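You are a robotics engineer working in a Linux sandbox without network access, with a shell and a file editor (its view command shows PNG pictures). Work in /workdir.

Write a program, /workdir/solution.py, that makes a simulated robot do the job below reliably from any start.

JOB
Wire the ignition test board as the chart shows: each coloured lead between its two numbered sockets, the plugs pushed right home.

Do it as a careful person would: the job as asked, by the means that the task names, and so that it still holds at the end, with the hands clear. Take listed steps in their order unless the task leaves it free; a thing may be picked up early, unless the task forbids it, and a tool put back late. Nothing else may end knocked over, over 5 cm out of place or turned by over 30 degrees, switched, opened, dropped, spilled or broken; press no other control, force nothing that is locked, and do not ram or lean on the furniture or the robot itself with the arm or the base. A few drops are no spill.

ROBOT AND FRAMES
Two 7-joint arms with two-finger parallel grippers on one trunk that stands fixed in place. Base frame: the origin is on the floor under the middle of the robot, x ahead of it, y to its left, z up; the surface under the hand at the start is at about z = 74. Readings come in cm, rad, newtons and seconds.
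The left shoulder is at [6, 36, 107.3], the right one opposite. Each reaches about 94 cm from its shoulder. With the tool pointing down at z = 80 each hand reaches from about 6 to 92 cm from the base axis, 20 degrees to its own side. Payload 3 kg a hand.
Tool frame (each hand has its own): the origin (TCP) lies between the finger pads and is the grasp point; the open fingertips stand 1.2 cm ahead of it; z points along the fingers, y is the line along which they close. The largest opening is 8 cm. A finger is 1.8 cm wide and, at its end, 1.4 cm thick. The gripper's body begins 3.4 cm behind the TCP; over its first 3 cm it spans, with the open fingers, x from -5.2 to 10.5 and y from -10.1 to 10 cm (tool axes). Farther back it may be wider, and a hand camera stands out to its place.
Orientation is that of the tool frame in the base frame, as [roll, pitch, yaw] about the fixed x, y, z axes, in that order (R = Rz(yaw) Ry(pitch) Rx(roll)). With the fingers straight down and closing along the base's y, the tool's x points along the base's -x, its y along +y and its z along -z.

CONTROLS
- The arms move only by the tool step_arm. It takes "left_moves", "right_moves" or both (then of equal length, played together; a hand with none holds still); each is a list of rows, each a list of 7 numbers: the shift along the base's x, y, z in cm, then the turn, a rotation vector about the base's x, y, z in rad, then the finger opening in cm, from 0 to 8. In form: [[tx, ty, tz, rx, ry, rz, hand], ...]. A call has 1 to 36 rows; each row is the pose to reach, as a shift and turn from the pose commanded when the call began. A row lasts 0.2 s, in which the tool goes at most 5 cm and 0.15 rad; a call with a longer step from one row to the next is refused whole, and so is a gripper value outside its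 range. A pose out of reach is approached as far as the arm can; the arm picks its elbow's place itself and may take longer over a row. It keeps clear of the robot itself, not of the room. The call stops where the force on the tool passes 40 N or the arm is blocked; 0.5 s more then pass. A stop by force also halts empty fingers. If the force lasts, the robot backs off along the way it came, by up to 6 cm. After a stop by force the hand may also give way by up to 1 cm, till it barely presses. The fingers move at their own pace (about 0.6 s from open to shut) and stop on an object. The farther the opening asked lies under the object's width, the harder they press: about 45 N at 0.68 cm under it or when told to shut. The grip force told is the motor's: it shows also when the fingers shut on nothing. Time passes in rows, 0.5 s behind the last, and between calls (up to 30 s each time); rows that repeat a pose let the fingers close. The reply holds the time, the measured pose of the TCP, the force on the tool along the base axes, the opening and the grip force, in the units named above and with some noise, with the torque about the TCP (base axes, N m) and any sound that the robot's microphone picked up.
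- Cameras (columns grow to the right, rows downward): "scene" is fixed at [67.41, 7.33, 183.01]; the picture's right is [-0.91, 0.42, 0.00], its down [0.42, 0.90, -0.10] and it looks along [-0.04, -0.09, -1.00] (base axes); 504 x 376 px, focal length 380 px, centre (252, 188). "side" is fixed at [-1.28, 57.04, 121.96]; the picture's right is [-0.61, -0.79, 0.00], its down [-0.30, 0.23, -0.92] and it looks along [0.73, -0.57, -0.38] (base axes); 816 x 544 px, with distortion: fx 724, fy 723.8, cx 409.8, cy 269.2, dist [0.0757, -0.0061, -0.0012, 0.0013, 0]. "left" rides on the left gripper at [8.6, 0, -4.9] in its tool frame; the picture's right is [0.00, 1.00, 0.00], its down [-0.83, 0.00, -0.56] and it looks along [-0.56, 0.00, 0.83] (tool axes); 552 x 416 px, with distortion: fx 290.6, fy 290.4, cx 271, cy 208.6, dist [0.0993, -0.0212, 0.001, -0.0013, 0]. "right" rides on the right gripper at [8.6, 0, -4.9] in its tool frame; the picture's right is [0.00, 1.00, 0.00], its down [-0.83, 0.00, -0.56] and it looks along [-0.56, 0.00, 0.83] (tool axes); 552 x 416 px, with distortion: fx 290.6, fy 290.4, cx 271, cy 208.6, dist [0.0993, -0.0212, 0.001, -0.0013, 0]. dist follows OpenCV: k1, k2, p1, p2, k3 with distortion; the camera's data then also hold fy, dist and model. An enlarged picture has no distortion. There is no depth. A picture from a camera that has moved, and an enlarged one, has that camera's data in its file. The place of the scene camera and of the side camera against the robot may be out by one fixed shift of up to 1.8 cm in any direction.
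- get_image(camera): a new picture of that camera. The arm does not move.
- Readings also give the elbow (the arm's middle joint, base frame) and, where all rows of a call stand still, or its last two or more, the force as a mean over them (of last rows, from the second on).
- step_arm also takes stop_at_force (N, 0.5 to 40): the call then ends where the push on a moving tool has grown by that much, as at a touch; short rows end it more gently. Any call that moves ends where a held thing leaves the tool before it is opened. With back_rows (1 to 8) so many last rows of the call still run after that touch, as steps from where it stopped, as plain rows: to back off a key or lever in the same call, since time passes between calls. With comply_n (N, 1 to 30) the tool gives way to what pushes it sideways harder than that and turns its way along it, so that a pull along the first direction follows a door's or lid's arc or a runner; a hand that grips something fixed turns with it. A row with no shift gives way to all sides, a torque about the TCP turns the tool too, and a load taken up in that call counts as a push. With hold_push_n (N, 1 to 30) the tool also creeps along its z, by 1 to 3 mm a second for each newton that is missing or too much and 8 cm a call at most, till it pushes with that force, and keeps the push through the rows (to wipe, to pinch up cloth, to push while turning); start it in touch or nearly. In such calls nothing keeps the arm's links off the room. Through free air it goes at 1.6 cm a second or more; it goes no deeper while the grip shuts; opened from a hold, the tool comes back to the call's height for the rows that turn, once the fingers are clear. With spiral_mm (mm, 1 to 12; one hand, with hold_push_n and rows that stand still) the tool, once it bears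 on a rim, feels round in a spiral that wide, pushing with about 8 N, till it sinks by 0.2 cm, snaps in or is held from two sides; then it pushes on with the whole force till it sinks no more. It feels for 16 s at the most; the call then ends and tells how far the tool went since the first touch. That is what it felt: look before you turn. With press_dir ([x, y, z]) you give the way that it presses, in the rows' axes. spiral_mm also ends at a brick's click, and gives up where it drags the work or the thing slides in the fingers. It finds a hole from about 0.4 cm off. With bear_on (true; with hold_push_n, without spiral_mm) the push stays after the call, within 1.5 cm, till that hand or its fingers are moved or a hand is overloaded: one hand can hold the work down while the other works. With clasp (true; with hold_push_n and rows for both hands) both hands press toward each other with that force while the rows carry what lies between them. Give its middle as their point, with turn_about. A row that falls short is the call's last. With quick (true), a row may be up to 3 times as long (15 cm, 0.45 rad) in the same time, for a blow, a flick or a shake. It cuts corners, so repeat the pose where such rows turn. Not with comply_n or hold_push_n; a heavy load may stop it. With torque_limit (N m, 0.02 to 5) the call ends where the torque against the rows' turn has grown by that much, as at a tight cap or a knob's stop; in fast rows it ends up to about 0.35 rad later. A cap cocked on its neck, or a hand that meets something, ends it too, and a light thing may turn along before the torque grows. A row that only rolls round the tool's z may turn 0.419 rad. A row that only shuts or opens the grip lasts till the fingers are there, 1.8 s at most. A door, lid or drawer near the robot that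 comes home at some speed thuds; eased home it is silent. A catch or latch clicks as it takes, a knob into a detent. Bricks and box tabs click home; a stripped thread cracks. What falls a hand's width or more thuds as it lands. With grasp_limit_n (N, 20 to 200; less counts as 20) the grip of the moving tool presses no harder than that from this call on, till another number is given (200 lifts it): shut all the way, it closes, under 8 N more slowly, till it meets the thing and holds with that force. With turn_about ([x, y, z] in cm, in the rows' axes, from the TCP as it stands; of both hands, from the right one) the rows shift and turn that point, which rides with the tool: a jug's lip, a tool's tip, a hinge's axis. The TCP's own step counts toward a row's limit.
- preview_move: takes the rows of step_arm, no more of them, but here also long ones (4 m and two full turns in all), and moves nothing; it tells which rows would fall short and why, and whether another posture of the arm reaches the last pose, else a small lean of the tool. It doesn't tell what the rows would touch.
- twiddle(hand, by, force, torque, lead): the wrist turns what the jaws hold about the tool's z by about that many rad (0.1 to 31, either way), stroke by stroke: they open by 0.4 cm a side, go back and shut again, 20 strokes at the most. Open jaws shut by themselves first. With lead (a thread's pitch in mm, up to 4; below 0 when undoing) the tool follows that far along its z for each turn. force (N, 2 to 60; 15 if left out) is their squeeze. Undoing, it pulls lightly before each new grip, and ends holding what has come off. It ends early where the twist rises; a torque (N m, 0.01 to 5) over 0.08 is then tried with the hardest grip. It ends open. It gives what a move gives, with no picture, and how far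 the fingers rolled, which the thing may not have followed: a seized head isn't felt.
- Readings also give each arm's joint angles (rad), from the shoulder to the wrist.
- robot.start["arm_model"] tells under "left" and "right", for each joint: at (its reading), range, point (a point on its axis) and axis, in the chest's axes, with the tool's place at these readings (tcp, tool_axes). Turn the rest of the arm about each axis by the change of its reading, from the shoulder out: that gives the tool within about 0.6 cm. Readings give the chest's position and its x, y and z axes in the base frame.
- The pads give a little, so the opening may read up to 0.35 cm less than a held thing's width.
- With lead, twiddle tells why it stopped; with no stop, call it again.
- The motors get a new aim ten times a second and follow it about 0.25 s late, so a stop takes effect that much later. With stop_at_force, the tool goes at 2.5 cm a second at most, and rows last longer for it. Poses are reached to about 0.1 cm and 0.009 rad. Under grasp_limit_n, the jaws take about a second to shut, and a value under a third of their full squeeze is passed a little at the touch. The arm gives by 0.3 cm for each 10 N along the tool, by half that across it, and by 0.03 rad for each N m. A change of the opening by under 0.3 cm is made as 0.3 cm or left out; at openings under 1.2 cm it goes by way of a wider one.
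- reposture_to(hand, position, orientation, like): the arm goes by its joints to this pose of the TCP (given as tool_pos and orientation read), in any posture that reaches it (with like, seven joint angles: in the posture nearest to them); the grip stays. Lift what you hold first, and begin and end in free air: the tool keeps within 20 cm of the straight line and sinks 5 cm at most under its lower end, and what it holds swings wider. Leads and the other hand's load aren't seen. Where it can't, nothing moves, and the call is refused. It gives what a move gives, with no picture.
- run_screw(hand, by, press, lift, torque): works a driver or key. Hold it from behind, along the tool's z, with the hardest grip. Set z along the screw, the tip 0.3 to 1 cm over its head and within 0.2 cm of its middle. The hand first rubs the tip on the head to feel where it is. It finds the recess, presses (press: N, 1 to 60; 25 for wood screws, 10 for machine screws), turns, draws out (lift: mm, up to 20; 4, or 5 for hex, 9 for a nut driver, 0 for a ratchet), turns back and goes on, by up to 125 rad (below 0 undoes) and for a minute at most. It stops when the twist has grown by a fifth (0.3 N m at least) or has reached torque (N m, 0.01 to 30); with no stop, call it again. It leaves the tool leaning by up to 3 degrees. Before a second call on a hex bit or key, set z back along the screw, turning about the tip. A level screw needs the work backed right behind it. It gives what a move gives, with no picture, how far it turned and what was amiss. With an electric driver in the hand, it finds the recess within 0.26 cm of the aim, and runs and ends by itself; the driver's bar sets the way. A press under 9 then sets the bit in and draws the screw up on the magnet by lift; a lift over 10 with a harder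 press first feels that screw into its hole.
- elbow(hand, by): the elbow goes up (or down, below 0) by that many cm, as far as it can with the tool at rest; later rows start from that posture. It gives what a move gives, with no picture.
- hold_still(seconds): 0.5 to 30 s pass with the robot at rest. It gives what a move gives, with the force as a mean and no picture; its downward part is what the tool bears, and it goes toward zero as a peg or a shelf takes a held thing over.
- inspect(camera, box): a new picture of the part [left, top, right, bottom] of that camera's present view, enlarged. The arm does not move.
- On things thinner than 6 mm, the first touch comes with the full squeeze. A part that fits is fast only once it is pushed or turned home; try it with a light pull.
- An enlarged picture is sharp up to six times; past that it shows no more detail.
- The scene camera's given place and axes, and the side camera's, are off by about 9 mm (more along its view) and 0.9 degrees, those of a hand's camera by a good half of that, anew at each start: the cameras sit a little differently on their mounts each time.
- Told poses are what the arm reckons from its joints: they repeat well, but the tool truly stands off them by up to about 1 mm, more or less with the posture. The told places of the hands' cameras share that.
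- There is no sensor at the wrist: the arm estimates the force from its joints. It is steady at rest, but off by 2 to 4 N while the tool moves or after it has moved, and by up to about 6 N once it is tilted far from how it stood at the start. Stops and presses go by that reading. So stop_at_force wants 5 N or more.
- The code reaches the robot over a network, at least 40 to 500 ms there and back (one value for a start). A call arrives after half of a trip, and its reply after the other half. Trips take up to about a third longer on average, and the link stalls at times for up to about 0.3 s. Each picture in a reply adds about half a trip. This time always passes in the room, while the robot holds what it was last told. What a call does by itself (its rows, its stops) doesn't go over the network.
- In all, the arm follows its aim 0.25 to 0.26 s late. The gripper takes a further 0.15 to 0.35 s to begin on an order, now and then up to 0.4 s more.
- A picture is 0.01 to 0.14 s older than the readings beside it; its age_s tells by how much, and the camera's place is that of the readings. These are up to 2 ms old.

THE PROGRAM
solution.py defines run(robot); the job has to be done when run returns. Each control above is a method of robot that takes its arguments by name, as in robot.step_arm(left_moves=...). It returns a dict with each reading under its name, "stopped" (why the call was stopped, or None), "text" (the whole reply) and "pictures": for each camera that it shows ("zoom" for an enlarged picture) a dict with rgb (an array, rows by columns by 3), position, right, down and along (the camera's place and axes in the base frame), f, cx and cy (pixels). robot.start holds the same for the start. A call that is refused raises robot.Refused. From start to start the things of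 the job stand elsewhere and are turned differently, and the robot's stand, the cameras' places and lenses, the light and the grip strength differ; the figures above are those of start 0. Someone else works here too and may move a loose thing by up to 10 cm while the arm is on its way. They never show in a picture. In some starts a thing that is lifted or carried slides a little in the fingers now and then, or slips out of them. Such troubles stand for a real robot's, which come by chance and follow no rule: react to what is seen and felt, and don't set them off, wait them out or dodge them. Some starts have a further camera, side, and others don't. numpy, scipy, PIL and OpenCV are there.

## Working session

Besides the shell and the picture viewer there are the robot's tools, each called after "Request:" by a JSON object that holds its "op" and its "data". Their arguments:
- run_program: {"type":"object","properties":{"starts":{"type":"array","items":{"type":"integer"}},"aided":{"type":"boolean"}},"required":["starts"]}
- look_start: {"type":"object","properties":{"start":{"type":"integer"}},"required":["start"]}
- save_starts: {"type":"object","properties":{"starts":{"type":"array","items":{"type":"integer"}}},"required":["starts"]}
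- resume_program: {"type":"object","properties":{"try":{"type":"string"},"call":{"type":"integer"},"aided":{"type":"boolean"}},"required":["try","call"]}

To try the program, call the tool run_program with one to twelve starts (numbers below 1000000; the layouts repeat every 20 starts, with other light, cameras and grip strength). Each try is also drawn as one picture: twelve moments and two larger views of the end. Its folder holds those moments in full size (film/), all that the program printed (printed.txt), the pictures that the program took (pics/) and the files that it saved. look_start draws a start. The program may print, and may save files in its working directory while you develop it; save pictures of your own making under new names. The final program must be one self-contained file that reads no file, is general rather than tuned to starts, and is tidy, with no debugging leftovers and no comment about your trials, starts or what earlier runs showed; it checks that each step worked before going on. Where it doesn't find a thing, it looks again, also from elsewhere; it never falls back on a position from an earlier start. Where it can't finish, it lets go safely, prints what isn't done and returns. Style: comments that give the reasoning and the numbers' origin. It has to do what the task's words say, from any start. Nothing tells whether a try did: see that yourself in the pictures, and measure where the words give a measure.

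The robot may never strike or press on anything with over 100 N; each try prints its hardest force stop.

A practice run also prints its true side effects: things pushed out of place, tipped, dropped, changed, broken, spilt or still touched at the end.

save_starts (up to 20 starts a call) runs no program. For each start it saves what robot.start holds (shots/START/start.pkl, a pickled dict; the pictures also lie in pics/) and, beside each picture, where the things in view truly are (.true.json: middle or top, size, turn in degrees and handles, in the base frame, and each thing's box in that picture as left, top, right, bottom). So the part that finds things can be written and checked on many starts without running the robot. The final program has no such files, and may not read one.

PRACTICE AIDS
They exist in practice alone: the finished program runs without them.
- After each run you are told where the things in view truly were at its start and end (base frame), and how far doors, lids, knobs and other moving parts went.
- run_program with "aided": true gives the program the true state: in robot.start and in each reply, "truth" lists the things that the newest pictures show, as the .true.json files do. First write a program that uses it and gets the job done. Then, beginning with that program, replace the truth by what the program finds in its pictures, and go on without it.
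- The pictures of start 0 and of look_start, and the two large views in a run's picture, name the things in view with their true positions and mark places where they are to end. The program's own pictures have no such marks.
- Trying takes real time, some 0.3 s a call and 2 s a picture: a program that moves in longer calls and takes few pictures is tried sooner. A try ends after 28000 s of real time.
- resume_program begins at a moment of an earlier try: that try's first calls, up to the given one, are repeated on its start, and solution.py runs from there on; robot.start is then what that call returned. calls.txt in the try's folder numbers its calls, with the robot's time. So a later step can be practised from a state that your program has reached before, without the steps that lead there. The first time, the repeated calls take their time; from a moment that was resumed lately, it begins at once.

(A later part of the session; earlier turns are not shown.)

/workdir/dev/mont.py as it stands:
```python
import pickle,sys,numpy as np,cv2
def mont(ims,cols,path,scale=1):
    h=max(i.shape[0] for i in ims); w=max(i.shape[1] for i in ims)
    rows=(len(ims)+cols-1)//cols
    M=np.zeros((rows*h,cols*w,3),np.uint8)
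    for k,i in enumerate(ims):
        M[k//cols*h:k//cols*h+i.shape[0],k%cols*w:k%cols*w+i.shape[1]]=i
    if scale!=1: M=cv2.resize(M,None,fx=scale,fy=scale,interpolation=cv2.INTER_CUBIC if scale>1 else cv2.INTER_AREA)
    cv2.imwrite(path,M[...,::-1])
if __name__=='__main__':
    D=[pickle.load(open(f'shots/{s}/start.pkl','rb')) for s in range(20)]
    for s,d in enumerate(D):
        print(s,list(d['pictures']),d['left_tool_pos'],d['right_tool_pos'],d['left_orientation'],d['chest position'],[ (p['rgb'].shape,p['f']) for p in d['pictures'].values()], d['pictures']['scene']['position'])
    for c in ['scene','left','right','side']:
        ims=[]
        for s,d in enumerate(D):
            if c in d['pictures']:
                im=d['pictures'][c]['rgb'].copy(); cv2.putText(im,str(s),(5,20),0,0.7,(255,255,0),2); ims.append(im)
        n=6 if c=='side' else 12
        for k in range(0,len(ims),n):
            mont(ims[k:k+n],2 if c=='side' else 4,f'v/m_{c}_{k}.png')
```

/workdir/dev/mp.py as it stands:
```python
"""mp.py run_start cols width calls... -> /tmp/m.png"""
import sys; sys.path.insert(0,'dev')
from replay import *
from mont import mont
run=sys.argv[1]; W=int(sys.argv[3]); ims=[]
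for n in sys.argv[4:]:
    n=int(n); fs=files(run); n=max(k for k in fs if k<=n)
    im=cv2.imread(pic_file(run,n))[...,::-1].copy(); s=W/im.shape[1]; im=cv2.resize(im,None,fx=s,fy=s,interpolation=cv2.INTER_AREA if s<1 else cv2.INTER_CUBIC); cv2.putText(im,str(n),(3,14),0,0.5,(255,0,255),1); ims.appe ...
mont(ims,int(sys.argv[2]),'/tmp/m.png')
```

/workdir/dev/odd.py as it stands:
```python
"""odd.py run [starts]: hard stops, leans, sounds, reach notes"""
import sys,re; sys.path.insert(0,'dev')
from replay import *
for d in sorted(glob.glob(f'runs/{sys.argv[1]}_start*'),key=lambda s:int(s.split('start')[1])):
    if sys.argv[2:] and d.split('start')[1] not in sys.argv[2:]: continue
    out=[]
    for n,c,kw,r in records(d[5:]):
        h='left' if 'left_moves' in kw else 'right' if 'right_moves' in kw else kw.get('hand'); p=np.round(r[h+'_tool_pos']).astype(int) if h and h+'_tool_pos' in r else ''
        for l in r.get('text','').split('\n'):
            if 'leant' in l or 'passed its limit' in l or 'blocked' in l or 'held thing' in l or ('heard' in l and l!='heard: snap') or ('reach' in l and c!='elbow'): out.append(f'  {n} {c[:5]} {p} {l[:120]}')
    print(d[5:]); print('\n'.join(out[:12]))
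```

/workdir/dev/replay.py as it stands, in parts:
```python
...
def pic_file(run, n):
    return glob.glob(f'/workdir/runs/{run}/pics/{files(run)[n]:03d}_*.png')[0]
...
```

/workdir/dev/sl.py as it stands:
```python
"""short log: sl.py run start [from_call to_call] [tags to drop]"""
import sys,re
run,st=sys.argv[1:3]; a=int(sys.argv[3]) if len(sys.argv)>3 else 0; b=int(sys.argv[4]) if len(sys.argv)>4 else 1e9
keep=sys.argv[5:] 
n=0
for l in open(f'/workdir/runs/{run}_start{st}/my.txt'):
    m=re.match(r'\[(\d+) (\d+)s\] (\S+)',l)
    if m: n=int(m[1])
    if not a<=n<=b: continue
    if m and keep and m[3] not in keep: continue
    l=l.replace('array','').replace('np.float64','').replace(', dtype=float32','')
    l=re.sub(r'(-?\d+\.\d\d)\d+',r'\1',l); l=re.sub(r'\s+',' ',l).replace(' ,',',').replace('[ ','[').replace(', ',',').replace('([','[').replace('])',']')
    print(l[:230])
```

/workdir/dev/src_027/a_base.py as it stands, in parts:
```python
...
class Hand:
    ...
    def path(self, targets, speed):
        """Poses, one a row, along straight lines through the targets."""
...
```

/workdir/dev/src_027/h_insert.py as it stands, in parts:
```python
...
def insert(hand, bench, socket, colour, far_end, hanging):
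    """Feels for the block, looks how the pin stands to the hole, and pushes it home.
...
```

Request:
{"op": "run_program", "data": {"starts": [2008,2009,2010,2011,2012,2013,2014,2015,2016,2017,2018,2019]}}

```text
start 2008: the program ran to its end; ended at 1285 s after 586 calls; force stops 0; side effects: none; picture: runs/027_start2008/film.png
truly, at the start (base frame, cm): red lead middle [30.1, 25.1, 74.3]; red plug middle [29.6, 13.3, 74.6], turned -170.0 degrees; red plug middle [34.7, 14.2, 74.6], turned 11.0 degrees; blue lead middle [46.0, 21.5, 74.3]; blue plug middle [42.4, 10.3, 74.6], turned 175.0 degrees; blue plug middle [47.6, 9.8, 74.6], turned -4.0 degrees; white lead middle [53.2, 28.9, 74.3]; white plug middle [49.0, 17.8, 74.6], turned 173.0 degrees; white plug middle [54.2, 17.1, 74.6], turned -8.0 degrees; yellow lead middle [34.1, -52.8, 74.3]; yellow plug middle [28.8, -42.3, 74.6], turned -166.0 degrees; yellow plug middle [33.8, -41.0, 74.6], turned 15.0 degrees; green lead middle [48.1, -50.1, 74.5]; green plug middle [42.1, -40.4, 74.6], turned -167.0 degrees; green plug middle [46.4, -38.3, 74.6], turned 15.0 degrees; black lead middle [51.3, -50.1, 74.3]
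truly, at the end (base frame, cm): red lead middle [42.3, -6.2, 80.2]; red plug middle [32.4, -10.6, 79.2], turned 174.0 degrees; red plug middle [40.7, 2.0, 79.2], turned -165.0 degrees; blue lead middle [42.9, -8.3, 80.8]; blue plug middle [40.6, -1.4, 79.2], turned -151.0 degrees; blue plug middle [32.3, -14.0, 79.2], turned -55.0 degrees; white lead middle [41.7, 2.7, 80.1]; white plug middle [32.7, 0.6, 79.2], turned -146.0 degrees; white plug middle [40.5, -4.8, 79.2], turned -117.0 degrees; yellow lead middle [35.7, -18.1, 83.2]; yellow plug middle [39.9, -27.4, 79.2], turned 27.0 degrees; yellow plug middle [32.6, -2.9, 79.2], turned -36.0 degrees; green lead middle [35.7, -20.0, 80.0]; green plug middle [31.9, -27.1, 79.2], turned -173.0 degrees; green plug middle [32.2, -17.3, 79.2], turned 24.0 degrees; black lead middle [35.8, -23.9, 80.9]

start 2009: the program ran to its end; ended at 1177 s after 547 calls; force stops 1, the hardest at 40 N; side effects: none; picture: runs/027_start2009/film.png
truly, at the start (base frame, cm): red lead middle [42.5, 32.7, 74.2]; red plug middle [43.1, 20.9, 74.6], turned -164.0 degrees; red plug middle [48.1, 22.3, 74.6], turned 16.0 degrees; blue lead middle [60.1, 33.1, 74.3]; blue plug middle [54.4, 23.0, 74.6], turned 162.0 degrees; blue plug middle [59.2, 21.2, 74.6], turned 167.0 degrees; white lead middle [67.1, 38.2, 74.3]; white plug middle [65.5, 26.5, 74.6], turned 178.0 degrees; white plug middle [70.4, 26.9, 74.6], turned 7.0 degrees; yellow lead middle [49.3, -40.4, 74.3]; yellow plug middle [44.1, -29.9, 74.6], turned -166.0 degrees; yellow plug middle [49.1, -28.5, 74.6], turned -171.0 degrees; green lead middle [56.0, -41.9, 74.3]; green plug middle [58.4, -30.6, 74.6], turned 159.0 degrees; green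 plug middle [63.1, -32.4, 74.6], turned 154.0 degrees; black lead middle [74.2, -40.8, 74.3]
truly, at the end (base frame, cm): red lead middle [55.2, 5.3, 79.7]; red plug middle [45.4, -0.2, 79.2], turned -167.0 degrees; red plug middle [53.0, 12.8, 79.2], turned -155.0 degrees; blue lead middle [55.6, 2.8, 80.3]; blue plug middle [53.1, 9.4, 79.2], turned -132.0 degrees; blue plug middle [45.5, -3.6, 79.2], turned -105.0 degrees; white lead middle [53.4, 14.3, 81.0]; white plug middle [45.1, 10.9, 79.2], turned -154.0 degrees; white plug middle [53.2, 6.0, 79.2], turned 17.0 degrees; yellow lead middle [53.1, -5.4, 83.4]; yellow plug middle [54.0, -16.5, 79.2], turned -5.0 degrees; yellow plug middle [45.2, 7.5, 79.2], turned -89.0 degrees; green lead middle [53.2, -12.4, 82.0]; green plug middle [45.7, -6.9, 79.2], turned 69.0 degrees; green plug middle [46.0, -16.8, 79.2], turned -25.0 degrees; black lead middle [55.0, -13.4, 83.3]

start 2010: the program ran to its end; ended at 1051 s after 537 calls; force stops 0; side effects: none; picture: runs/027_start2010/film.png
truly, at the start (base frame, cm): red lead middle [42.7, 25.7, 74.4]; red plug middle [42.1, 13.8, 74.6], turned -174.0 degrees; red plug middle [46.6, 14.8, 74.6], turned -166.0 degrees; blue lead middle [47.4, 25.6, 74.3]; blue plug middle [51.9, 14.4, 74.6], turned -147.0 degrees; blue plug middle [56.0, 17.9, 74.6], turned -149.0 degrees; white lead middle [65.8, 27.6, 74.3]; white plug middle [60.9, 16.8, 74.6], turned 168.0 degrees; white plug middle [66.0, 15.7, 74.6], turned -12.0 degrees; yellow lead middle [46.6, -53.0, 74.3]; yellow plug middle [39.8, -43.4, 74.6], turned -157.0 degrees; yellow plug middle [44.6, -41.4, 74.6], turned 23.0 degrees; green lead middle [56.6, -52.7,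 74.3]; green plug middle [49.4, -43.4, 74.6], turned -154.0 degrees; green plug middle [54.0, -41.2, 74.6], turned 26.0 degrees; black lead middle [68.4, -51.8, 74.3]
truly, at the end (base frame, cm): red lead middle [52.3, -4.2, 80.6]; red plug middle [41.8, -8.8, 79.2], turned 174.0 degrees; red plug middle [50.4, 3.6, 79.2], turned -174.0 degrees; blue lead middle [51.9, -7.6, 80.9]; blue plug middle [41.7, -12.2, 79.2], turned 90.0 degrees; blue plug middle [50.2, 0.2, 79.2], turned -154.0 degrees; white lead middle [50.7, 4.8, 80.6]; white plug middle [42.3, 2.3, 79.2], turned -153.0 degrees; white plug middle [50.0, -3.2, 79.2], turned 21.0 degrees; yellow lead middle [50.6, -13.0, 82.3]; yellow plug middle [42.2, -1.1, 79.2], turned 39.0 degrees; yellow plug middle [49.0, -25.8, 79.2], turned -5.0 degrees; green lead middle [48.0, -21.2, 80.4]; green plug middle [41.0, -25.4, 79.2], turned -19.0 degrees; green plug middle [41.4, -15.6, 79.2], turned -149.0 degrees; black lead middle [52.0, -21.3, 82.9]

start 2011: the program ran to its end; ended at 1243 s after 615 calls; force stops 0; side effects: none; picture: runs/027_start2011/film.png
truly, at the start (base frame, cm): red lead middle [42.9, 34.7, 74.3]; red plug middle [35.9, 25.4, 74.6], turned -23.0 degrees; red plug middle [40.4, 23.0, 74.6], turned -21.0 degrees; blue lead middle [47.2, 35.8, 74.3]; blue plug middle [44.8, 24.3, 74.6], turned -8.0 degrees; blue plug middle [49.5, 24.3, 74.6], turned 178.0 degrees; white lead middle [61.2, 34.4, 74.3]; white plug middle [59.3, 22.8, 74.6], turned -176.0 degrees; white plug middle [64.5, 23.1, 74.6], turned 4.0 degrees; yellow lead middle [35.2, -44.1, 74.3]; yellow plug middle [35.3, -32.3, 74.6], turned 167.0 degrees; yellow plug middle [40.3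, -33.5, 74.6], turned -13.0 degrees; green lead middle [52.0, -40.1, 74.3]; green plug middle [48.9, -28.7, 74.6], turned 3.0 degrees; green plug middle [54.1, -28.5, 74.6], turned 180.0 degrees; black lead middle [57.5, -40.9, 74.3]
truly, at the end (base frame, cm): red lead middle [46.4, 7.1, 80.9]; red plug middle [36.7, -0.1, 79.2], turned -165.0 degrees; red plug middle [44.3, 12.9, 79.2], turned -143.0 degrees; blue lead middle [46.4, 3.4, 80.1]; blue plug middle [36.8, -3.5, 79.2], turned -163.0 degrees; blue plug middle [44.4, 9.6, 79.2], turned 44.0 degrees; white lead middle [45.0, 11.5, 82.1]; white plug middle [36.3, 11.1, 79.2], turned 31.0 degrees; white plug middle [44.5, 6.1, 79.2], turned 24.0 degrees; yellow lead middle [44.7, -2.8, 81.0]; yellow plug middle [45.2, -16.4, 79.2], turned 156.0 degrees; yellow plug middle [36.5, 7.6, 79.2], turned -112.0 degrees; green lead middle [44.3, -12.2, 81.2]; green plug middle [36.9, -6.8, 79.2], turned 65.0 degrees; green plug middle [37.2, -16.7, 79.2], turned -17.0 degrees; black lead middle [47.8, -11.3, 82.3]

start 2012: the program ran to its end; ended at 1124 s after 554 calls; force stops 0; side effects: none; picture: runs/027_start2012/film.png
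truly, at the start (base frame, cm): red lead middle [35.2, 32.2, 74.3]; red plug middle [29.7, 21.7, 74.6], turned 165.0 degrees; red plug middle [34.7, 20.4, 74.6], turned -15.0 degrees; blue lead middle [43.9, 31.2, 74.3]; blue plug middle [40.2, 19.9, 74.6], turned 174.0 degrees; blue plug middle [45.3, 19.4, 74.6], turned 174.0 degrees; white lead middle [54.8, 28.7, 74.3]; white plug middle [54.1, 16.9, 74.6], turned -171.0 degrees; white plug middle [59.3, 17.7, 74.6], turned 10.0 degrees; yellow lead middle [36.2, -44.8, 74.3]; yellow plug middle [29.5, -35.1, 74.6], turned -158.0 degrees; yellow plug middle [34.3, -33.2, 74.6], turned 23.0 degrees; green lead middle [47.2, -44.4, 74.3]; green plug middle [43.4, -33.2, 74.6], turned -174.0 degrees; green plug middle [48.5, -32.7, 74.6], turned 6.0 degrees; black lead middle [54.8, -46.6, 74.3]
truly, at the end (base frame, cm): red lead middle [42.4, -1.2, 80.2]; red plug middle [32.1, -6.5, 79.2], turned 176.0 degrees; red plug middle [40.0, 6.4, 79.2], turned -170.0 degrees; blue lead middle [42.1, -3.4, 80.2]; blue plug middle [32.1, -9.8, 79.2], turned 179.0 degrees; white lead middle [39.3, 7.3, 80.0]; white plug middle [32.0, 4.7, 79.2], turned 29.0 degrees; white plug middle [40.0, -0.4, 79.2], turned -10.0 degrees; yellow lead middle [40.7, -10.2, 81.3]; yellow plug middle [32.0, 1.2, 79.2], turned 35.0 degrees; yellow plug middle [40.3, -23.0, 79.2], turned -12.0 degrees; green lead middle [37.7, -20.9, 81.8]; green plug middle [32.2, -13.2, 79.2], turned 65.0 degrees; green plug middle [32.2, -23.1, 79.2], turned -174.0 degrees; black lead middle [38.7, -20.1, 80.8]; black plug middle [32.2, -16.7, 79.2], turned 173.0 degrees

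start 2013: the program ran to its end; ended at 1233 s after 579 calls; force stops 0; side effects: none; picture: runs/027_start2013/film.png
truly, at the start (base frame, cm): red lead middle [39.0, 29.3, 74.3]; red plug middle [38.0, 17.6, 74.6], turned -172.0 degrees; red plug middle [43.1, 18.3, 74.6], turned 8.0 degrees; blue lead middle [48.6, 29.1, 74.3]; blue plug middle [47.9, 17.3, 74.6], turned -171.0 degrees; blue plug middle [53.0, 18.1, 74.6], turned -171.0 degrees; white lead middle [64.0, 29.0, 74.3]; white plug middle [60.0, 17.9, 74.6], turned 173.0 degrees; white plug middle [65.1, 17.2, 74.6], turned -7.0 degrees; yellow lead middle [39.5, -44.3, 74.3]; yellow plug middle [34.3, -34.0, 74.6], turned -168.0 degrees; yellow plug middle [39.2, -32.3, 74.6], turned -168.0 degrees; green lead middle [42.9, -45.9, 74.3]; green plug middle [44.5, -33.7, 74.6], turned 173.0 degrees; green plug middle [48.7, -36.3, 74.6], turned 163.0 degrees; black lead middle [65.2, -45.4, 74.3]
truly, at the end (base frame, cm): red lead middle [45.8, 0.9, 80.6]; red plug middle [36.0, -3.2, 79.2], turned 24.0 degrees; red plug middle [43.7, 9.7, 79.2], turned -165.0 degrees; blue lead middle [46.3, -1.5, 80.2]; blue plug middle [43.8, 6.4, 79.2], turned -146.0 degrees; blue plug middle [36.1, -6.6, 79.2], turned -21.0 degrees; white lead middle [46.3, 7.2, 81.1]; white plug middle [35.8, 8.0, 79.2], turned -153.0 degrees; white plug middle [43.9, 3.0, 79.2], turned -25.0 degrees; yellow lead middle [44.2, -6.4, 82.8]; yellow plug middle [35.9, 4.5, 79.2], turned 34.0 degrees; yellow plug middle [44.4, -19.6, 79.2], turned 17.0 degrees; green lead middle [43.1, -15.1, 80.9]; green plug middle [36.3, -19.8, 79.2], turned -24.0 degrees; green plug middle [36.1, -10.0,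 79.2], turned -131.0 degrees; black lead middle [47.4, -12.8, 81.4]

start 2014: the program ran to its end; ended at 1083 s after 542 calls; force stops 0; side effects: none; picture: runs/027_start2014/film.png
truly, at the start (base frame, cm): red lead middle [36.0, 38.4, 74.5]; red plug middle [29.4, 28.8, 74.6], turned -27.0 degrees; red plug middle [33.9, 26.8, 74.6], turned -29.0 degrees; blue lead middle [38.4, 36.2, 74.4]; blue plug middle [41.8, 24.7, 74.6], turned -149.0 degrees; blue plug middle [46.2, 27.5, 74.6], turned -154.0 degrees; white lead middle [49.9, 38.6, 74.3]; white plug middle [51.0, 26.9, 74.6], turned -162.0 degrees; white plug middle [55.9, 28.5, 74.6], turned 18.0 degrees; yellow lead middle [29.7, -38.1, 74.3]; yellow plug middle [30.5, -26.3, 74.6], turned 163.0 degrees; yellow plug middle [35.4, -27.8, 74.6], turned -16.0 degrees; green lead middle [47.6, -35.6, 74.3]; green plug middle [41.9, -25.3, 74.6], turned -162.0 degrees; green plug middle [46.8, -23.8, 74.6], turned 18.0 degrees; black lead middle [55.0, -36.2, 74.3]
truly, at the end (base frame, cm): red lead middle [42.0, 7.6, 80.1]; red plug middle [32.2, 3.6, 79.2], turned 175.0 degrees; red plug middle [40.2, 16.3, 79.2], turned 165.0 degrees; blue lead middle [42.7, 6.1, 81.0]; blue plug middle [32.2, 0.2, 79.2], turned 156.0 degrees; blue plug middle [40.2, 12.9, 79.2], turned -156.0 degrees; white lead middle [40.8, 16.9, 79.3]; white plug middle [32.2, 14.8, 79.2], turned -150.0 degrees; white plug middle [40.2, 9.6, 79.2], turned -121.0 degrees; yellow lead middle [41.3, 0.3, 81.6]; yellow plug middle [32.2, 11.3, 79.2], turned 35.0 degrees; yellow plug middle [40.1, -13.0, 79.2], turned 25.0 degrees; green lead middle [38.3, -8.2, 79.5]; green plug middle [32.1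, -13.0, 79.2], turned -18.0 degrees; green plug middle [32.1, -3.1, 79.2], turned -165.0 degrees; black lead middle [43.5, -7.5, 81.9]

start 2015: the program ran to its end; ended at 1380 s after 732 calls; force stops 0; side effects: none; picture: runs/027_start2015/film.png
truly, at the start (base frame, cm): red lead middle [37.1, 23.2, 74.3]; red plug middle [36.0, 11.4, 74.6], turned -172.0 degrees; red plug middle [41.2, 12.1, 74.6], turned 8.0 degrees; blue lead middle [55.5, 23.1, 74.3]; blue plug middle [48.7, 13.5, 74.6], turned 157.0 degrees; blue plug middle [53.5, 11.4, 74.6], turned -22.0 degrees; white lead middle [63.6, 24.2, 74.3]; white plug middle [59.3, 13.2, 74.6], turned 171.0 degrees; white plug middle [64.4, 12.4, 74.6], turned -9.0 degrees; yellow lead middle [40.9, -54.1, 74.3]; yellow plug middle [35.8, -43.4, 74.6], turned -167.0 degrees; yellow plug middle [40.9, -42.2, 74.6], turned 13.0 degrees; green lead middle [50.3, -50.3, 74.3]; green plug middle [45.8, -39.4, 74.6], turned -170.0 degrees; green plug middle [50.9, -38.5, 74.6], turned 10.0 degrees; black lead middle [64.0, -50.8, 74.3]
truly, at the end (base frame, cm): red lead middle [42.0, -1.3, 79.8]; red plug middle [43.1, 1.6, 79.2], turned -143.0 degrees; red plug middle [35.4, -11.4, 79.2], turned -82.0 degrees; blue lead middle [44.7, -10.1, 80.3]; blue plug middle [35.5, -14.7, 79.2], turned 85.0 degrees; blue plug middle [43.2, -1.8, 79.2], turned 15.0 degrees; white lead middle [38.0, -6.7, 80.9]; white plug middle [35.1, -0.3, 79.2], turned -162.0 degrees; white plug middle [43.3, -5.1, 79.2], turned 112.0 degrees; yellow lead middle [43.9, -14.4, 81.9]; yellow plug middle [35.2, -3.7, 79.2], turned 78.0 degrees; yellow plug middle [43.9, -27.7, 79.2], turned -13.0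 degrees; green lead middle [36.9, -28.0, 78.8]; green plug middle [35.9, -28.0, 79.2], turned 177.0 degrees; green plug middle [35.7, -18.2, 79.2], turned -23.0 degrees; black lead middle [41.7, -23.4, 81.4]

start 2016: the program ran to its end; ended at 1205 s after 622 calls; force stops 0; side effects: none; picture: runs/027_start2016/film.png
truly, at the start (base frame, cm): red lead middle [44.0, 40.6, 74.3]; red plug middle [37.8, 30.6, 74.6], turned 161.0 degrees; red plug middle [42.5, 28.9, 74.6], turned 167.0 degrees; blue lead middle [48.9, 38.6, 74.4]; blue plug middle [50.3, 26.8, 74.6], turned 15.0 degrees; blue plug middle [53.9, 28.4, 74.6], turned 10.0 degrees; white lead middle [65.8, 40.1, 74.3]; white plug middle [61.6, 29.0, 74.6], turned 172.0 degrees; white plug middle [66.8, 28.3, 74.6], turned -8.0 degrees; yellow lead middle [34.4, -37.4, 74.3]; yellow plug middle [33.8, -25.6, 74.6], turned 170.0 degrees; yellow plug middle [38.9, -26.5, 74.6], turned -9.0 degrees; green lead middle [47.2, -38.2, 74.3]; green plug middle [45.1, -26.6, 74.6], turned 177.0 degrees; green plug middle [50.3, -26.8, 74.6], turned -3.0 degrees; black lead middle [55.8, -34.4, 74.3]
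truly, at the end (base frame, cm): red lead middle [45.7, 10.4, 79.7]; red plug middle [35.8, 5.7, 79.2], turned 164.0 degrees; red plug middle [43.6, 18.7, 79.2], turned -168.0 degrees; blue lead middle [45.7, 8.2, 81.1]; blue plug middle [43.6, 15.3, 79.2], turned 54.0 degrees; blue plug middle [35.9, 2.4, 79.2], turned -83.0 degrees; white lead middle [42.7, 20.2, 80.1]; white plug middle [35.6, 16.9, 79.2], turned -160.0 degrees; white plug middle [43.7, 11.9, 79.2], turned 5.0 degrees; yellow lead middle [44.7, 1.5, 83.0]; yellow plug middle [35.7, 13.4, 79.2], turned 34.0 degrees; yellow plug middle [44.1, -10.7, 79.2], turned -23.0 degrees; green lead middle [43.0, -6.7, 82.2]; green plug middle [36.1, -10.9, 79.2], turned -30.0 degrees; green plug middle [35.9, -1.0, 79.2], turned -133.0 degrees; black lead middle [46.6, -6.5, 83.3]

start 2017: the program ran to its end; ended at 1255 s after 552 calls; force stops 0; side effects: none; picture: runs/027_start2017/film.png
truly, at the start (base frame, cm): red lead middle [34.4, 29.5, 74.3]; red plug middle [28.9, 19.1, 74.6], turned 165.0 degrees; red plug middle [33.9, 17.7, 74.6], turned -15.0 degrees; blue lead middle [42.9, 29.9, 74.3]; blue plug middle [40.7, 18.2, 74.6], turned -178.0 degrees; blue plug middle [45.9, 18.5, 74.6], turned -178.0 degrees; white lead middle [59.3, 30.5, 74.3]; white plug middle [51.8, 21.4, 74.6], turned 153.0 degrees; white plug middle [56.5, 19.1, 74.6], turned -26.0 degrees; yellow lead middle [29.9, -45.9, 74.3]; yellow plug middle [31.4, -34.2, 74.6], turned 160.0 degrees; yellow plug middle [36.3, -36.0, 74.6], turned -20.0 degrees; green lead middle [43.0, -48.4, 74.3]; green plug middle [41.0, -36.8, 74.6], turned 177.0 degrees; green plug middle [46.2, -37.1,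 74.6], turned -3.0 degrees; black lead middle [53.5, -44.6, 74.3]
truly, at the end (base frame, cm): red lead middle [43.6, 0.8, 80.2]; red plug middle [33.7, -3.8, 79.2], turned 144.0 degrees; red plug middle [41.6, 9.0, 79.2], turned -170.0 degrees; blue lead middle [41.9, 3.1, 81.4]; blue plug middle [41.7, 5.6, 79.2], turned -132.0 degrees; blue plug middle [33.7, -7.2, 79.2], turned -82.0 degrees; white lead middle [42.6, 9.5, 79.9]; white plug middle [33.7, 7.3, 79.2], turned -148.0 degrees; white plug middle [41.7, 2.2, 79.2], turned -131.0 degrees; yellow lead middle [41.7, -8.0, 81.4]; yellow plug middle [33.7, 3.8, 79.2], turned 36.0 degrees; yellow plug middle [41.8, -20.4, 79.2], turned -8.0 degrees; green lead middle [38.3, -17.7, 79.8]; green plug middle [33.7, -10.6, 79.2], turned 115.0 degrees; green plug middle [33.7, -20.4, 79.2], turned -156.0 degrees; black lead middle [44.1, -14.1, 79.3]

start 2018: the program ran to its end; ended at 1114 s after 550 calls; force stops 0; side effects: none; picture: runs/027_start2018/film.png
truly, at the start (base frame, cm): red lead middle [47.0, 30.0, 74.3]; red plug middle [45.5, 18.4, 74.6], turned -175.0 degrees; red plug middle [50.7, 18.8, 74.6], turned 5.0 degrees; blue lead middle [57.3, 32.8, 74.4]; blue plug middle [54.1, 20.9, 74.6], turned 175.0 degrees; blue plug middle [59.4, 21.7, 74.6], turned -178.0 degrees; white lead middle [62.1, 27.5, 74.3]; white plug middle [63.9, 15.8, 74.6], turned 20.0 degrees; white plug middle [68.7, 17.7, 74.6], turned 22.0 degrees; yellow lead middle [42.6, -46.2, 74.2]; yellow plug middle [46.8, -35.1, 74.6], turned -34.0 degrees; yellow plug middle [51.2, -38.0, 74.6], turned -34.0 degrees; green lead middle [57.8, -43.7, 74.3]; green plug middle [58.4, -31.9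, 74.6], turned 164.0 degrees; green plug middle [63.4, -33.3, 74.6], turned -16.0 degrees; black lead middle [73.0, -46.1, 74.3]
truly, at the end (base frame, cm): red lead middle [47.3, 5.5, 79.1]; red plug middle [53.3, 7.1, 79.2], turned -152.0 degrees; red plug middle [44.9, -5.5, 79.2], turned -103.0 degrees; blue lead middle [55.2, -4.9, 80.9]; blue plug middle [44.9, -8.9, 79.2], turned 159.0 degrees; blue plug middle [53.2, 3.7, 79.2], turned -84.0 degrees; white lead middle [53.6, 7.9, 79.2]; white plug middle [45.2, 5.7, 79.2], turned -143.0 degrees; white plug middle [53.1, 0.3, 79.2], turned -111.0 degrees; yellow lead middle [48.4, -7.4, 82.1]; yellow plug middle [45.1, 2.2, 79.2], turned -130.0 degrees; yellow plug middle [52.5, -22.2, 79.2], turned -3.0 degrees; green lead middle [52.1, -17.2, 81.8]; green plug middle [44.8, -12.2, 79.2], turned 69.0 degrees; green plug middle [44.6, -22.1, 79.2], turned -15.0 degrees; black lead middle [54.5, -18.7, 81.5]

start 2019: the program ran to its end; ended at 1177 s after 570 calls; force stops 0; side effects: none; picture: runs/027_start2019/film.png
truly, at the start (base frame, cm): red lead middle [35.2, 24.6, 74.3]; red plug middle [33.1, 13.0, 74.6], turned -178.0 degrees; red plug middle [38.3, 13.2, 74.6], turned 2.0 degrees; blue lead middle [49.1, 25.0, 74.3]; blue plug middle [44.9, 14.0, 74.6], turned 171.0 degrees; blue plug middle [50.0, 13.3, 74.6], turned 171.0 degrees; white lead middle [65.9, 25.4, 74.2]; white plug middle [60.6, 15.1, 74.6], turned 162.0 degrees; white plug middle [65.5, 13.4, 74.6], turned -18.0 degrees; yellow lead middle [40.1, -53.2, 74.4]; yellow plug middle [35.0, -42.6, 74.6], turned 12.0 degrees; yellow plug middle [39.9, -41.3, 74.6], turned 1.0 degrees; green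 lead middle [43.3, -49.3, 74.3]; green plug middle [46.1, -37.9, 74.6], turned 154.0 degrees; green plug middle [50.7, -40.3, 74.6], turned 156.0 degrees; black lead middle [62.6, -52.2, 74.3]
truly, at the end (base frame, cm): red lead middle [47.5, -6.2, 79.9]; red plug middle [37.5, -10.5, 79.2], turned 175.0 degrees; red plug middle [46.0, 2.0, 79.2], turned -172.0 degrees; blue lead middle [47.7, -8.5, 79.7]; blue plug middle [45.9, -1.4, 79.2], turned -137.0 degrees; blue plug middle [37.5, -13.8, 79.3], turned -54.0 degrees; white lead middle [45.5, 3.8, 80.5]; white plug middle [37.9, 0.7, 79.2], turned -92.0 degrees; white plug middle [45.8, -4.7, 79.2], turned -11.0 degrees; yellow lead middle [45.2, -13.9, 82.1]; yellow plug middle [37.8, -2.8, 79.2], turned 34.0 degrees; yellow plug middle [44.9, -27.3, 79.2], turned 17.0 degrees; green lead middle [41.9, -23.4, 79.6]; green plug middle [37.3, -17.2, 79.2], turned 55.0 degrees; green plug middle [36.9, -27.1, 79.2], turned 176.0 degrees; black lead middle [46.5, -24.1, 81.5]
```

```bash
cd /workdir && for d in runs/027_*; do echo "== $d"; grep -E "lead:|CAUGHT|POP|come out|Not done|All twelve|REACH|UNFOLD|push False|tip None|retaken|outside" $d/my.txt | cut -c1-150; done; python3 dev/odd.py 027 | cut -c1-170 | grep -v '^$'; python3 dev/sl.py 027 2019 0 300 yaws tip push
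```

```text
== runs/027_start2008
[345 755s] tip None [ 0.56  -0.015  0.005] -0.005 -10.0 0.563 1.09 []
[349 762s] tip None [ 0.23  -0.005  0.005] -0.005 0.75 0.634 1.09 []
yellow lead: the right hand cannot reach [ 34. -41.  79.]
[501 1094s] tip None [ 0.119 -0.031  0.225] -0.225 1.125 0.62 1.11 []
[542 1180s] tip None [ 0.342  0.033 -0.045] 0.045 -9.25 0.525 1.09 []
[546 1187s] tip None [ 0.254  0.075 -0.035] 0.035 -5.125 0.545 1.09 []
[550 1198s] tip None [ 0.532  0.056 -0.066] 0.066 -13.0 0.504 1.09 []
[555 1213s] tip None [-0.394 -0.105  0.137] -0.137 10.625 0.573 1.09 []
All twelve plugs are home.
== runs/027_start2009
All twelve plugs are home.
== runs/027_start2010
[386 752s] tip None [0.139 0.04  0.039] -0.039 -13.125 0.506 1.09 []
[390 759s] tip None [0.069 0.028 0.059] -0.059 -11.375 0.487 1.09 []
[394 769s] tip None [0.829 0.04  0.028] -0.028 -7.875 0.468 1.09 []
All twelve plugs are home.
== runs/027_start2011
yellow lead: the plug has turned too far in the fingers
[453 920s] tip None [ 0.001  0.026 -0.008] 0.008 -2.875 0.513 1.12 []
All twelve plugs are home.
== runs/027_start2012
[488 994s] tip None [-0.25   0.04   0.032] -0.032 6.375 0.582 1.1 []
All twelve plugs are home.
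== runs/027_start2013
[513 1098s] tip None [-0.131  0.026  0.196] -0.196 -6.375 0.511 1.12 []
All twelve plugs are home.
== runs/027_start2014
[227 454s] tip None [1.23  0.057 0.136] -0.136 -33.5 0.418 1.1 []
[393 791s] tip None [ 0.03  -0.012  0.046] -0.046 0.0 0.582 1.1 []
All twelve plugs are home.
== runs/027_start2015
[151 299s] tip None [-0.57  -0.036  0.136] -0.136 0.625 0.54 1.1 []
[155 306s] tip None [-0.1   -0.056  0.131] -0.131 -3.5 0.486 1.1 []
[160 321s] tip None [-1.118  0.25   1.005] -1.005 6.875 0.388 1.1 []
[166 328s] push False 0.025 [ 0.098 -0.181 -0.02 ] -0.1 0.45 [0.9 1.6 1.8] 1.1 []
[172 333s] push False 0.069 [ 0.208 -0.081 -0.07 ] -0.13 0.443 [ 1.5 -0.8  0.9] 1.1 []
[178 339s] push False 0.392 [ 0.148 -0.091 -0.38 ] 0.14 0.438 [ 1.2 -2.   2.3] 1.1 []
[181 341s] push False 0.214 [ 0.238 -0.141 -0.37 ] 0.065 0.433 [ 0.8 -1.3  0.5] 1.1 []
[186 346s] push False 0.237 [ 0.123  0.005 -0.23 ] -0.025 0.461 [2.  1.4 1.4] 1.1 []
[192 352s] push False -0.177 [-0.037 -0.068  0.19 ] 1.055 0.498 [-0.2  1.6  1.5] 1.1 []
[196 358s] tip None [-0.33  -0.118  0.813] -0.813 -32.875 0.414 1.1 []
[201 363s] push False 0.105 [ 0.018  0.075 -0.1  ] 1.055 0.511 [-0.7  1.6  3.1] 1.1 []
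[205 367s] push False 0.591 [-0.112 -0.025 -0.59 ] 1.025 0.593 [0.2 0.3 1.2] 1.1 []
[208 370s] push False 0.529 [ 0.158 -0.055 -0.61 ] 1.07 0.606 [-1.   1.5  2.3] 1.1 []
[211 372s] push False 0.605 [-0.222 -0.045 -0.56 ] 0.995 0.564 [-1.1  0.9  3.7] 1.1 []
[217 378s] push False 0.477 [ 0.058 -0.065 -0.47 ] -0.1 0.408 [-0.2  0.1 -0.9] 1.1 []
[220 381s] push False 0.627 [ 0.328 -0.445 -0.77 ] 1.07 0.367 [ 0.3 -0.7  2.7] 1.1 []
[223 384s] push False 0.888 [ 0.008 -0.575 -0.77 ] 0.86 0.16 [0.2 2.  5.6] 1.1 []
[228 392s] push False 1.404 [ 0.048 -0.495 -0.74 ] 1.1 0.38 [0.7 1.4 3.8] 1.08 []
[234 399s] push False 0.742 [ 0.038 -0.145 -0.74 ] 0.53 0.389 [0.4 0.9 1.6] 1.08 []
[237 401s] push False 0.62 [ 0.298 -0.115 -0.74 ] 1.115 0.472 [0.7 1.7 5.5] 1.08 []
[240 404s] push False 0.854 [-0.152 -0.085 -0.77 ] -0.1 0.384 [0.6 0.6 4.8] 1.08 []
[246 410s] push False 0.818 [ 0.048 -0.085 -0.81 ] 1.145 0.384 [1.2 2.2 3.3] 1.08 []
[251 416s] push False 1.763 [ 0.168  0.005 -1.04 ] -0.145 0.355 [0.4 1.  2.2] 0.0 []
[254 419s] push False 1.635 [ 0.328 -0.015 -1.04 ] -0.16 0.453 [-1.4  1.8  2.5] 0.0 []
[257 422s] push False 1.85 [ 0.048  0.015 -1.05 ] 0.92 0.275 [-0.4  1.1  1.6] 0.0 []
blue lead: the plug slipped out
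[506 938s] tip None [0.096 0.092 0.399] -0.399 1.75 0.566 1.13 []
[510 945s] tip None [0.096 0.088 0.379] -0.379 1.375 0.556 1.13 []
[514 953s] tip None [0.018 0.138 0.409] -0.409 1.75 0.606 1.13 []
[652 1223s] tip None [-0.022  0.25   0.289] -0.289 6.375 0.561 1.1 []
[656 1230s] tip None [0.142 0.198 0.278] -0.278 0.625 0.597 1.1 []
black lead: the black plug is not where it was seen
All twelve plugs are home.
== runs/027_start2016
blue lead: something was under the fingers
white lead: something was under the fingers
white lead: something was under the fingers
[356 688s] tip None [-0.928  0.094  0.033] -0.033 21.375 0.478 1.08 []
All twelve plugs are home.
== runs/027_start2017
All twelve plugs are home.
== runs/027_start2018
[413 831s] tip None [-0.001 -0.037  0.1  ] -0.1 0.75 0.553 1.07 []
[432 873s] CAUGHT [48.389  2.758 91.84 ]
[435 882s] retaken 1.07 [0.05 0.02 0.13] [ 4.8 -0.3  1.3]
All twelve plugs are home.
== runs/027_start2019
[490 1018s] tip None [0.24  0.006 0.299] -0.299 -5.0 0.576 1.12 []
[494 1025s] tip None [0.234 0.079 0.329] -0.329 -3.875 0.564 1.12 []
[498 1032s] tip None [ 0.27  -0.013  0.319] -0.319 -3.25 0.586 1.12 []
[502 1038s] tip None [-0.037  0.062 -0.004] 0.004 2.625 0.605 1.12 []
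[506 1044s] push False 0.69 [ 0.019  0.032 -0.69 ] 0.365 0.62 [ 0.   2.9 -0.5] 1.12 []
yellow lead: the right hand cannot reach [ 42. -29.  96.]
[513 1058s] UNFOLD right [1.524, 0.335, -1.576, 2.503, -2.299, -0.578, 2.065] [ 0.207 -0.6    0.     2.7    0.     1.042  0.207] -3.416
All twelve plugs are home.
027_start2008
  369 step_ [ 35 -41  81] right hand out of reach, approached as far as the arm can: row 10 (row 10: joint 4 at its end (1 is at the shoulder); sh
027_start2009
  454 step_ [ 73 -47  75] stopped in row 1 (right hand): the force on the tool passed its limit at 40 N (the readings are from after the stop); th
027_start2010
027_start2011
027_start2012
027_start2013
027_start2014
027_start2015
027_start2016
027_start2017
027_start2018
  102 step_ [54 13 97] heard: thud
027_start2019
  513 step_ [ 42 -29  92] right hand out of reach, approached as far as the arm can: row 2 (row 2: joint 6, 7 at its end (1 is at the shoulder); s
The chart says: {'red': [1,8],'blue': [2,9],'yellow': [5,7],'green': [10,12],'white': [3,6],'black': [4,11]} 
[69 135s] yaws 2 12 [(-0.58,30),(-0.47,20),(-0.36,10),(-0.35,20)] 44 
[74 152s] tip [-0.12 0.00 -0. ] [-0.35 0.12 0.01] -0.01 4.0 0.61 1.09 [] 
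[75 153s] yaws 2 16.0 [(-0.53,30),(-0.42,20),(-0.31,10),(-0.31,20)] 38 
[78 157s] tip [-0.13 -0.00 -0. ] [-0.01 -0.02 -0.01] 0.01 0.0 0.62 1.09 [] 
[84 165s] push True 0.93 [-0.04 0.02 -0.93 ] 0.93 0.62 [-0.3 3.2 4.8] 1.09 [] 
[116 232s] yaws 9 12 [(-0.47,20),(-0.36,10),(-0.35,20),(-0.29,10)] 50 
[119 241s] tip [0.03 -0.00 -0. ] [-0.03 0.12 0.36] -0.36 2.5 0.55 1.12 [] 
[125 248s] push True 0.82 [-0.02 0.05 -0.83 ] 0.77 0.59 [1.7 -0.7 1. ] 1.12 [] 
[153 303s] yaws 1 12 [(0.06,10),(0.21,0),(0.39,-10),(0.84,-20)] 27 
[158 319s] tip [0.03 0.05 -0. ] [-0.12 0.13 0.05] -0.05 1.5 0.60 1.12 [] 
[164 326s] push True 0.93 [-0.07 -0.02 -0.93 ] 0.95 0.62 [1. 1.2 1. ] 1.12 [] 
[194 388s] yaws 8 12 [(0.06,10),(0.13,0),(0.14,-10),(0.43,-20)] 30 
[197 396s] tip [0.02 0.06 -0. ] [-0.08 0.11 0.00] -0.00 2.12 0.64 1.09 [] 
[203 404s] push True 0.93 [-0.06 -0.03 -0.93 ] 0.92 0.65 [0.9 0.7 4.8] 1.09 [] 
[248 504s] yaws 6 12 [(-0.58,30),(-0.47,20),(-0.36,10),(-0.35,20)] 51 
[253 520s] tip [-0.01 0.00 -0. ] [-0.05 0.13 -0.08] 0.08 -0.25 0.58 1.09 [] 
[257 526s] push True 0.93 [-0.05 0.04 -0.93 ] 0.93 0.55 [1.4 2.8 4.7] 1.09 [] 
[285 588s] yaws 3 12 [(0.4,30),(0.91,10),(1.16,0),(1.3,160)] 10 
[288 596s] tip [0.04 -0.00 -0. ] [-0.13 0.09 0.13] -0.13 1.12 0.58 1.12 [] 
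[294 606s] push True 0.94 [-0.06 0.00 -0.94 ] 0.92 0.60 [1.2 3.4 6.2] 1.12 [] 
```

```bash
cd /workdir && python3 dev/sl.py 027 2015 100 200 | cut -c1-190; python3 dev/mp.py 027_start2015 3 520 151 155 160 166 178 196
```

```text
[100 195s] pin 0.41 [0.1 -1.9 -2. ] [-0.6 1. 0.4] 1.06 
[105 204s] regripped 1.13 [3.1 3.3 -2. ] [-1.3 0.1 -1.5] 0.02 
[107 209s] yaws 8 12 [(-0.47,20),(-0.37,20),(-0.36,10),(-0.31,10)] 50 
[110 217s] tip [-0.00 0.10 -0. ] [-0.07 0.10 0.21] -0.21 0.37 0.61 1.1 [] 
[111 220s] body {'red': 1.0} -1.05 
[114 223s] push True 0.93 [-0.04 -0.00 -0.93 ] 0.95 0.65 [0.3 0.5 1.3] 1.13 [] 
[123 240s] plugs blue [([53.36,11.45,246.75,-4.5,0.09],[0.96,0.97]),([48.18,13.47,247.5,-4.5,0.16],[0.95,0.97])] [0.97,0.96,0.97,0.96,0.61,0.54] [] 
[123 240s] grasps [((-0.30),1),((-0.18),0)] 0 
[123 240s] landing 11.0 0.0 
[125 243s] close [48.20 13.45 248.25 5.5 0.00] [0.94 0.95 0.99] [48.20 13.45 74.81] [] 
[129 249s] picked 0.01 1.06 [48.29 13.62 75.58] [-0.2 0.1 -0.5] 
[133 257s] meet [46.68 5.15 118.08] [] 
[135 260s] pin 0.41 [0.9 -1.2 -3.2] [0.2 1. -1. ] 1.06 
[140 270s] regripped 1.1 [2.9 3.1 0.5] [-1.5 -1.6 -2.6] 0.06 
[142 275s] yaws 2 12 [(-0.1,30),(-0.08,10),(-0.02,20),(0.19,0)] 13 
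[147 292s] tip [0.13 0.06 -0. ] [1.14 0.11 0.05] -0.05 -7.62 0.49 1.1 [] 
[148 295s] body {'blue': 1.0} -0.82 
[148 295s] yaws 2 4.37 [(-0.75,30),(-0.48,20),(-0.19,10),(-0.12,20)] 19 
[151 299s] tip None [-0.57 -0.03 0.13] -0.13 0.62 0.54 1.1 [] 
[152 301s] yaws 2 4.37 [(-0.75,30),(-0.48,20),(-0.19,10),(-0.12,20)] 19 
[155 306s] tip None [-0.1 -0.05 0.13] -0.13 -3.5 0.48 1.1 [] 
[156 308s] yaws 2 4.37 [(-0.75,30),(-0.48,20),(-0.19,10),(-0.12,20)] 19 
[160 321s] tip None [-1.11 0.25 1.00] -1.00 6.87 0.38 1.1 [] 
[166 328s] push False 0.02 [0.09 -0.18 -0.02 ] -0.1 0.45 [0.9 1.6 1.8] 1.1 [] 
[172 333s] push False 0.06 [0.20 -0.08 -0.07 ] -0.13 0.44 [1.5 -0.8 0.9] 1.1 [] 
[178 339s] push False 0.39 [0.14 -0.09 -0.38 ] 0.14 0.43 [1.2 -2. 2.3] 1.1 [] 
[181 341s] push False 0.21 [0.23 -0.14 -0.37 ] 0.06 0.43 [0.8 -1.3 0.5] 1.1 [] 
[186 346s] push False 0.23 [0.12 0.00 -0.23 ] -0.02 0.46 [2. 1.4 1.4] 1.1 [] 
[192 352s] push False -0.17 [-0.03 -0.06 0.19 ] 1.05 0.49 [-0.2 1.6 1.5] 1.1 [] 
[193 353s] yaws 2 4.37 [(-0.75,30),(-0.48,20),(-0.19,10),(-0.12,20)] 19 
[196 358s] tip None [-0.33 -0.11 0.81] -0.81 -32.87 0.41 1.1 [] 
```

View /tmp/m.png

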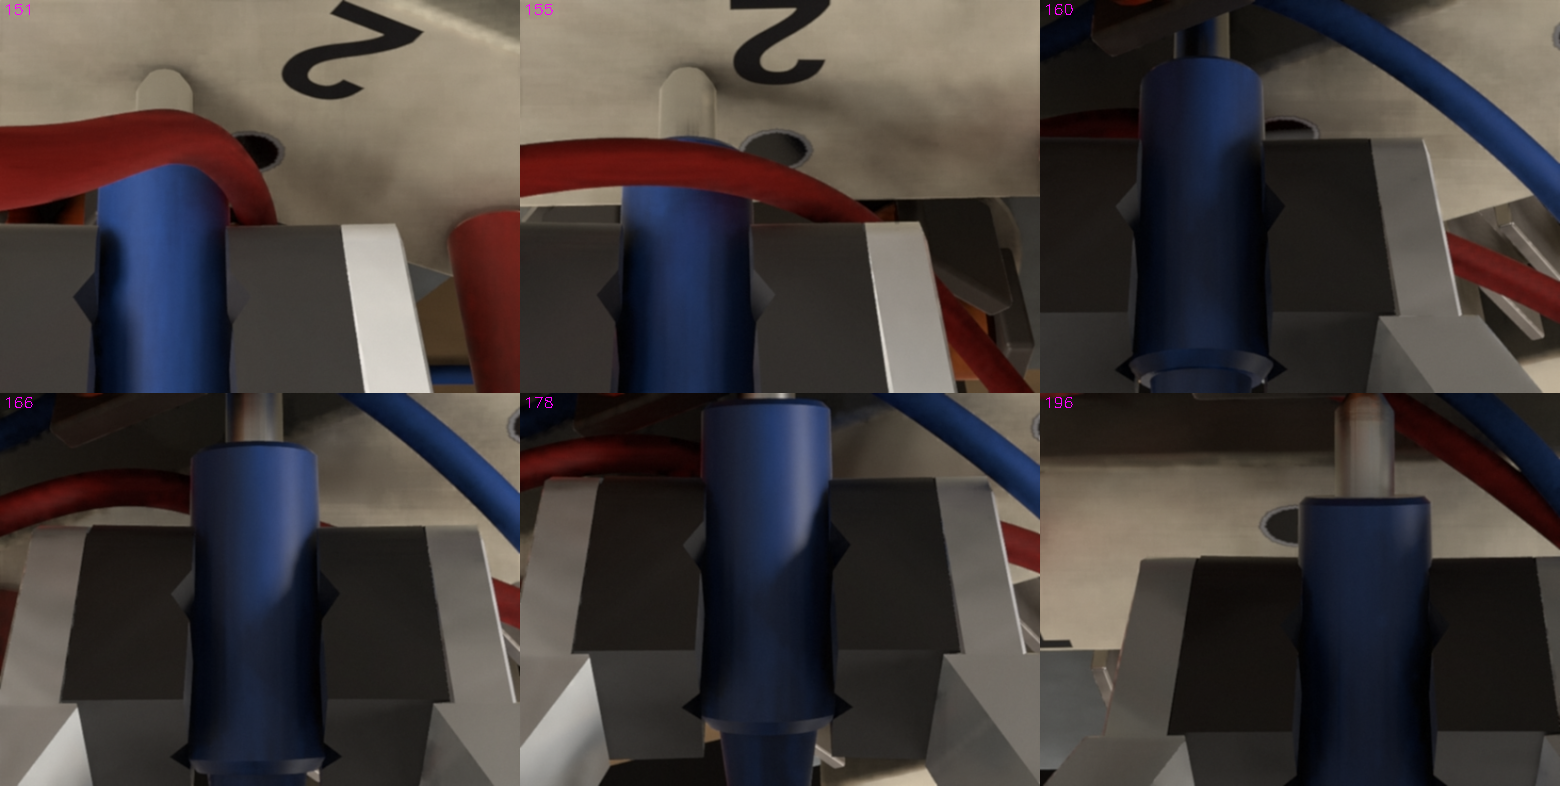

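```bash
cd /workdir && cat dev/mp.py; cat > dev/mq.py <<'E'
"""mq.py cols width run:call ... -> /tmp/m.png"""
import sys; sys.path.insert(0,'/workdir/dev')
from replay import *
cols,w=int(sys.argv[1]),int(sys.argv[2]); ims=[]
for a in sys.argv[3:]:
    r,s,n=a.split(':'); im=cv2.imread(pic_file(f'{r}_start{s}',int(n))); im=cv2.resize(im,(w,w*416//552),interpolation=cv2.INTER_AREA)
    cv2.putText(im,f'{s}:{n}',(3,14),0,.5,(255,0,255),1); ims.append(im)
while len(ims)%cols: ims.append(ims[0]*0)
cv2.imwrite('/tmp/m.png',np.vstack([np.hstack(ims[i:i+cols]) for i in range(0,len(ims),cols)]))
E
python3 dev/mq.py 5 320 027:2015:147 027:2008:345 027:2008:349 027:2008:501 027:2008:542 027:2008:555 027:2010:386 027:2010:394 027:2011:453 027:2012:488 027:2013:513 027:2014:227 027:2014:393 027:2015:506 027:2015:652 027:2016:356 027:2018:413 027:2019:490 027:2019:502 024:1006:393
```

```text
"""mp.py run_start cols width calls... -> /tmp/m.png"""
import sys; sys.path.insert(0,'dev')
from replay import *
from mont import mont
run=sys.argv[1]; W=int(sys.argv[3]); ims=[]
for n in sys.argv[4:]:
    n=int(n); fs=files(run); n=max(k for k in fs if k<=n)
    im=cv2.imread(pic_file(run,n))[...,::-1].copy(); s=W/im.shape[1]; im=cv2.resize(im,None,fx=s,fy=s,interpolation=cv2.INTER_AREA if s<1 else cv2.INTER_CUBIC); cv2.putText(im,str(n),(3,14),0,0.5,(255,0,255),1); ims.append(im)
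mont(ims,int(sys.argv[2]),'/tmp/m.png')
```

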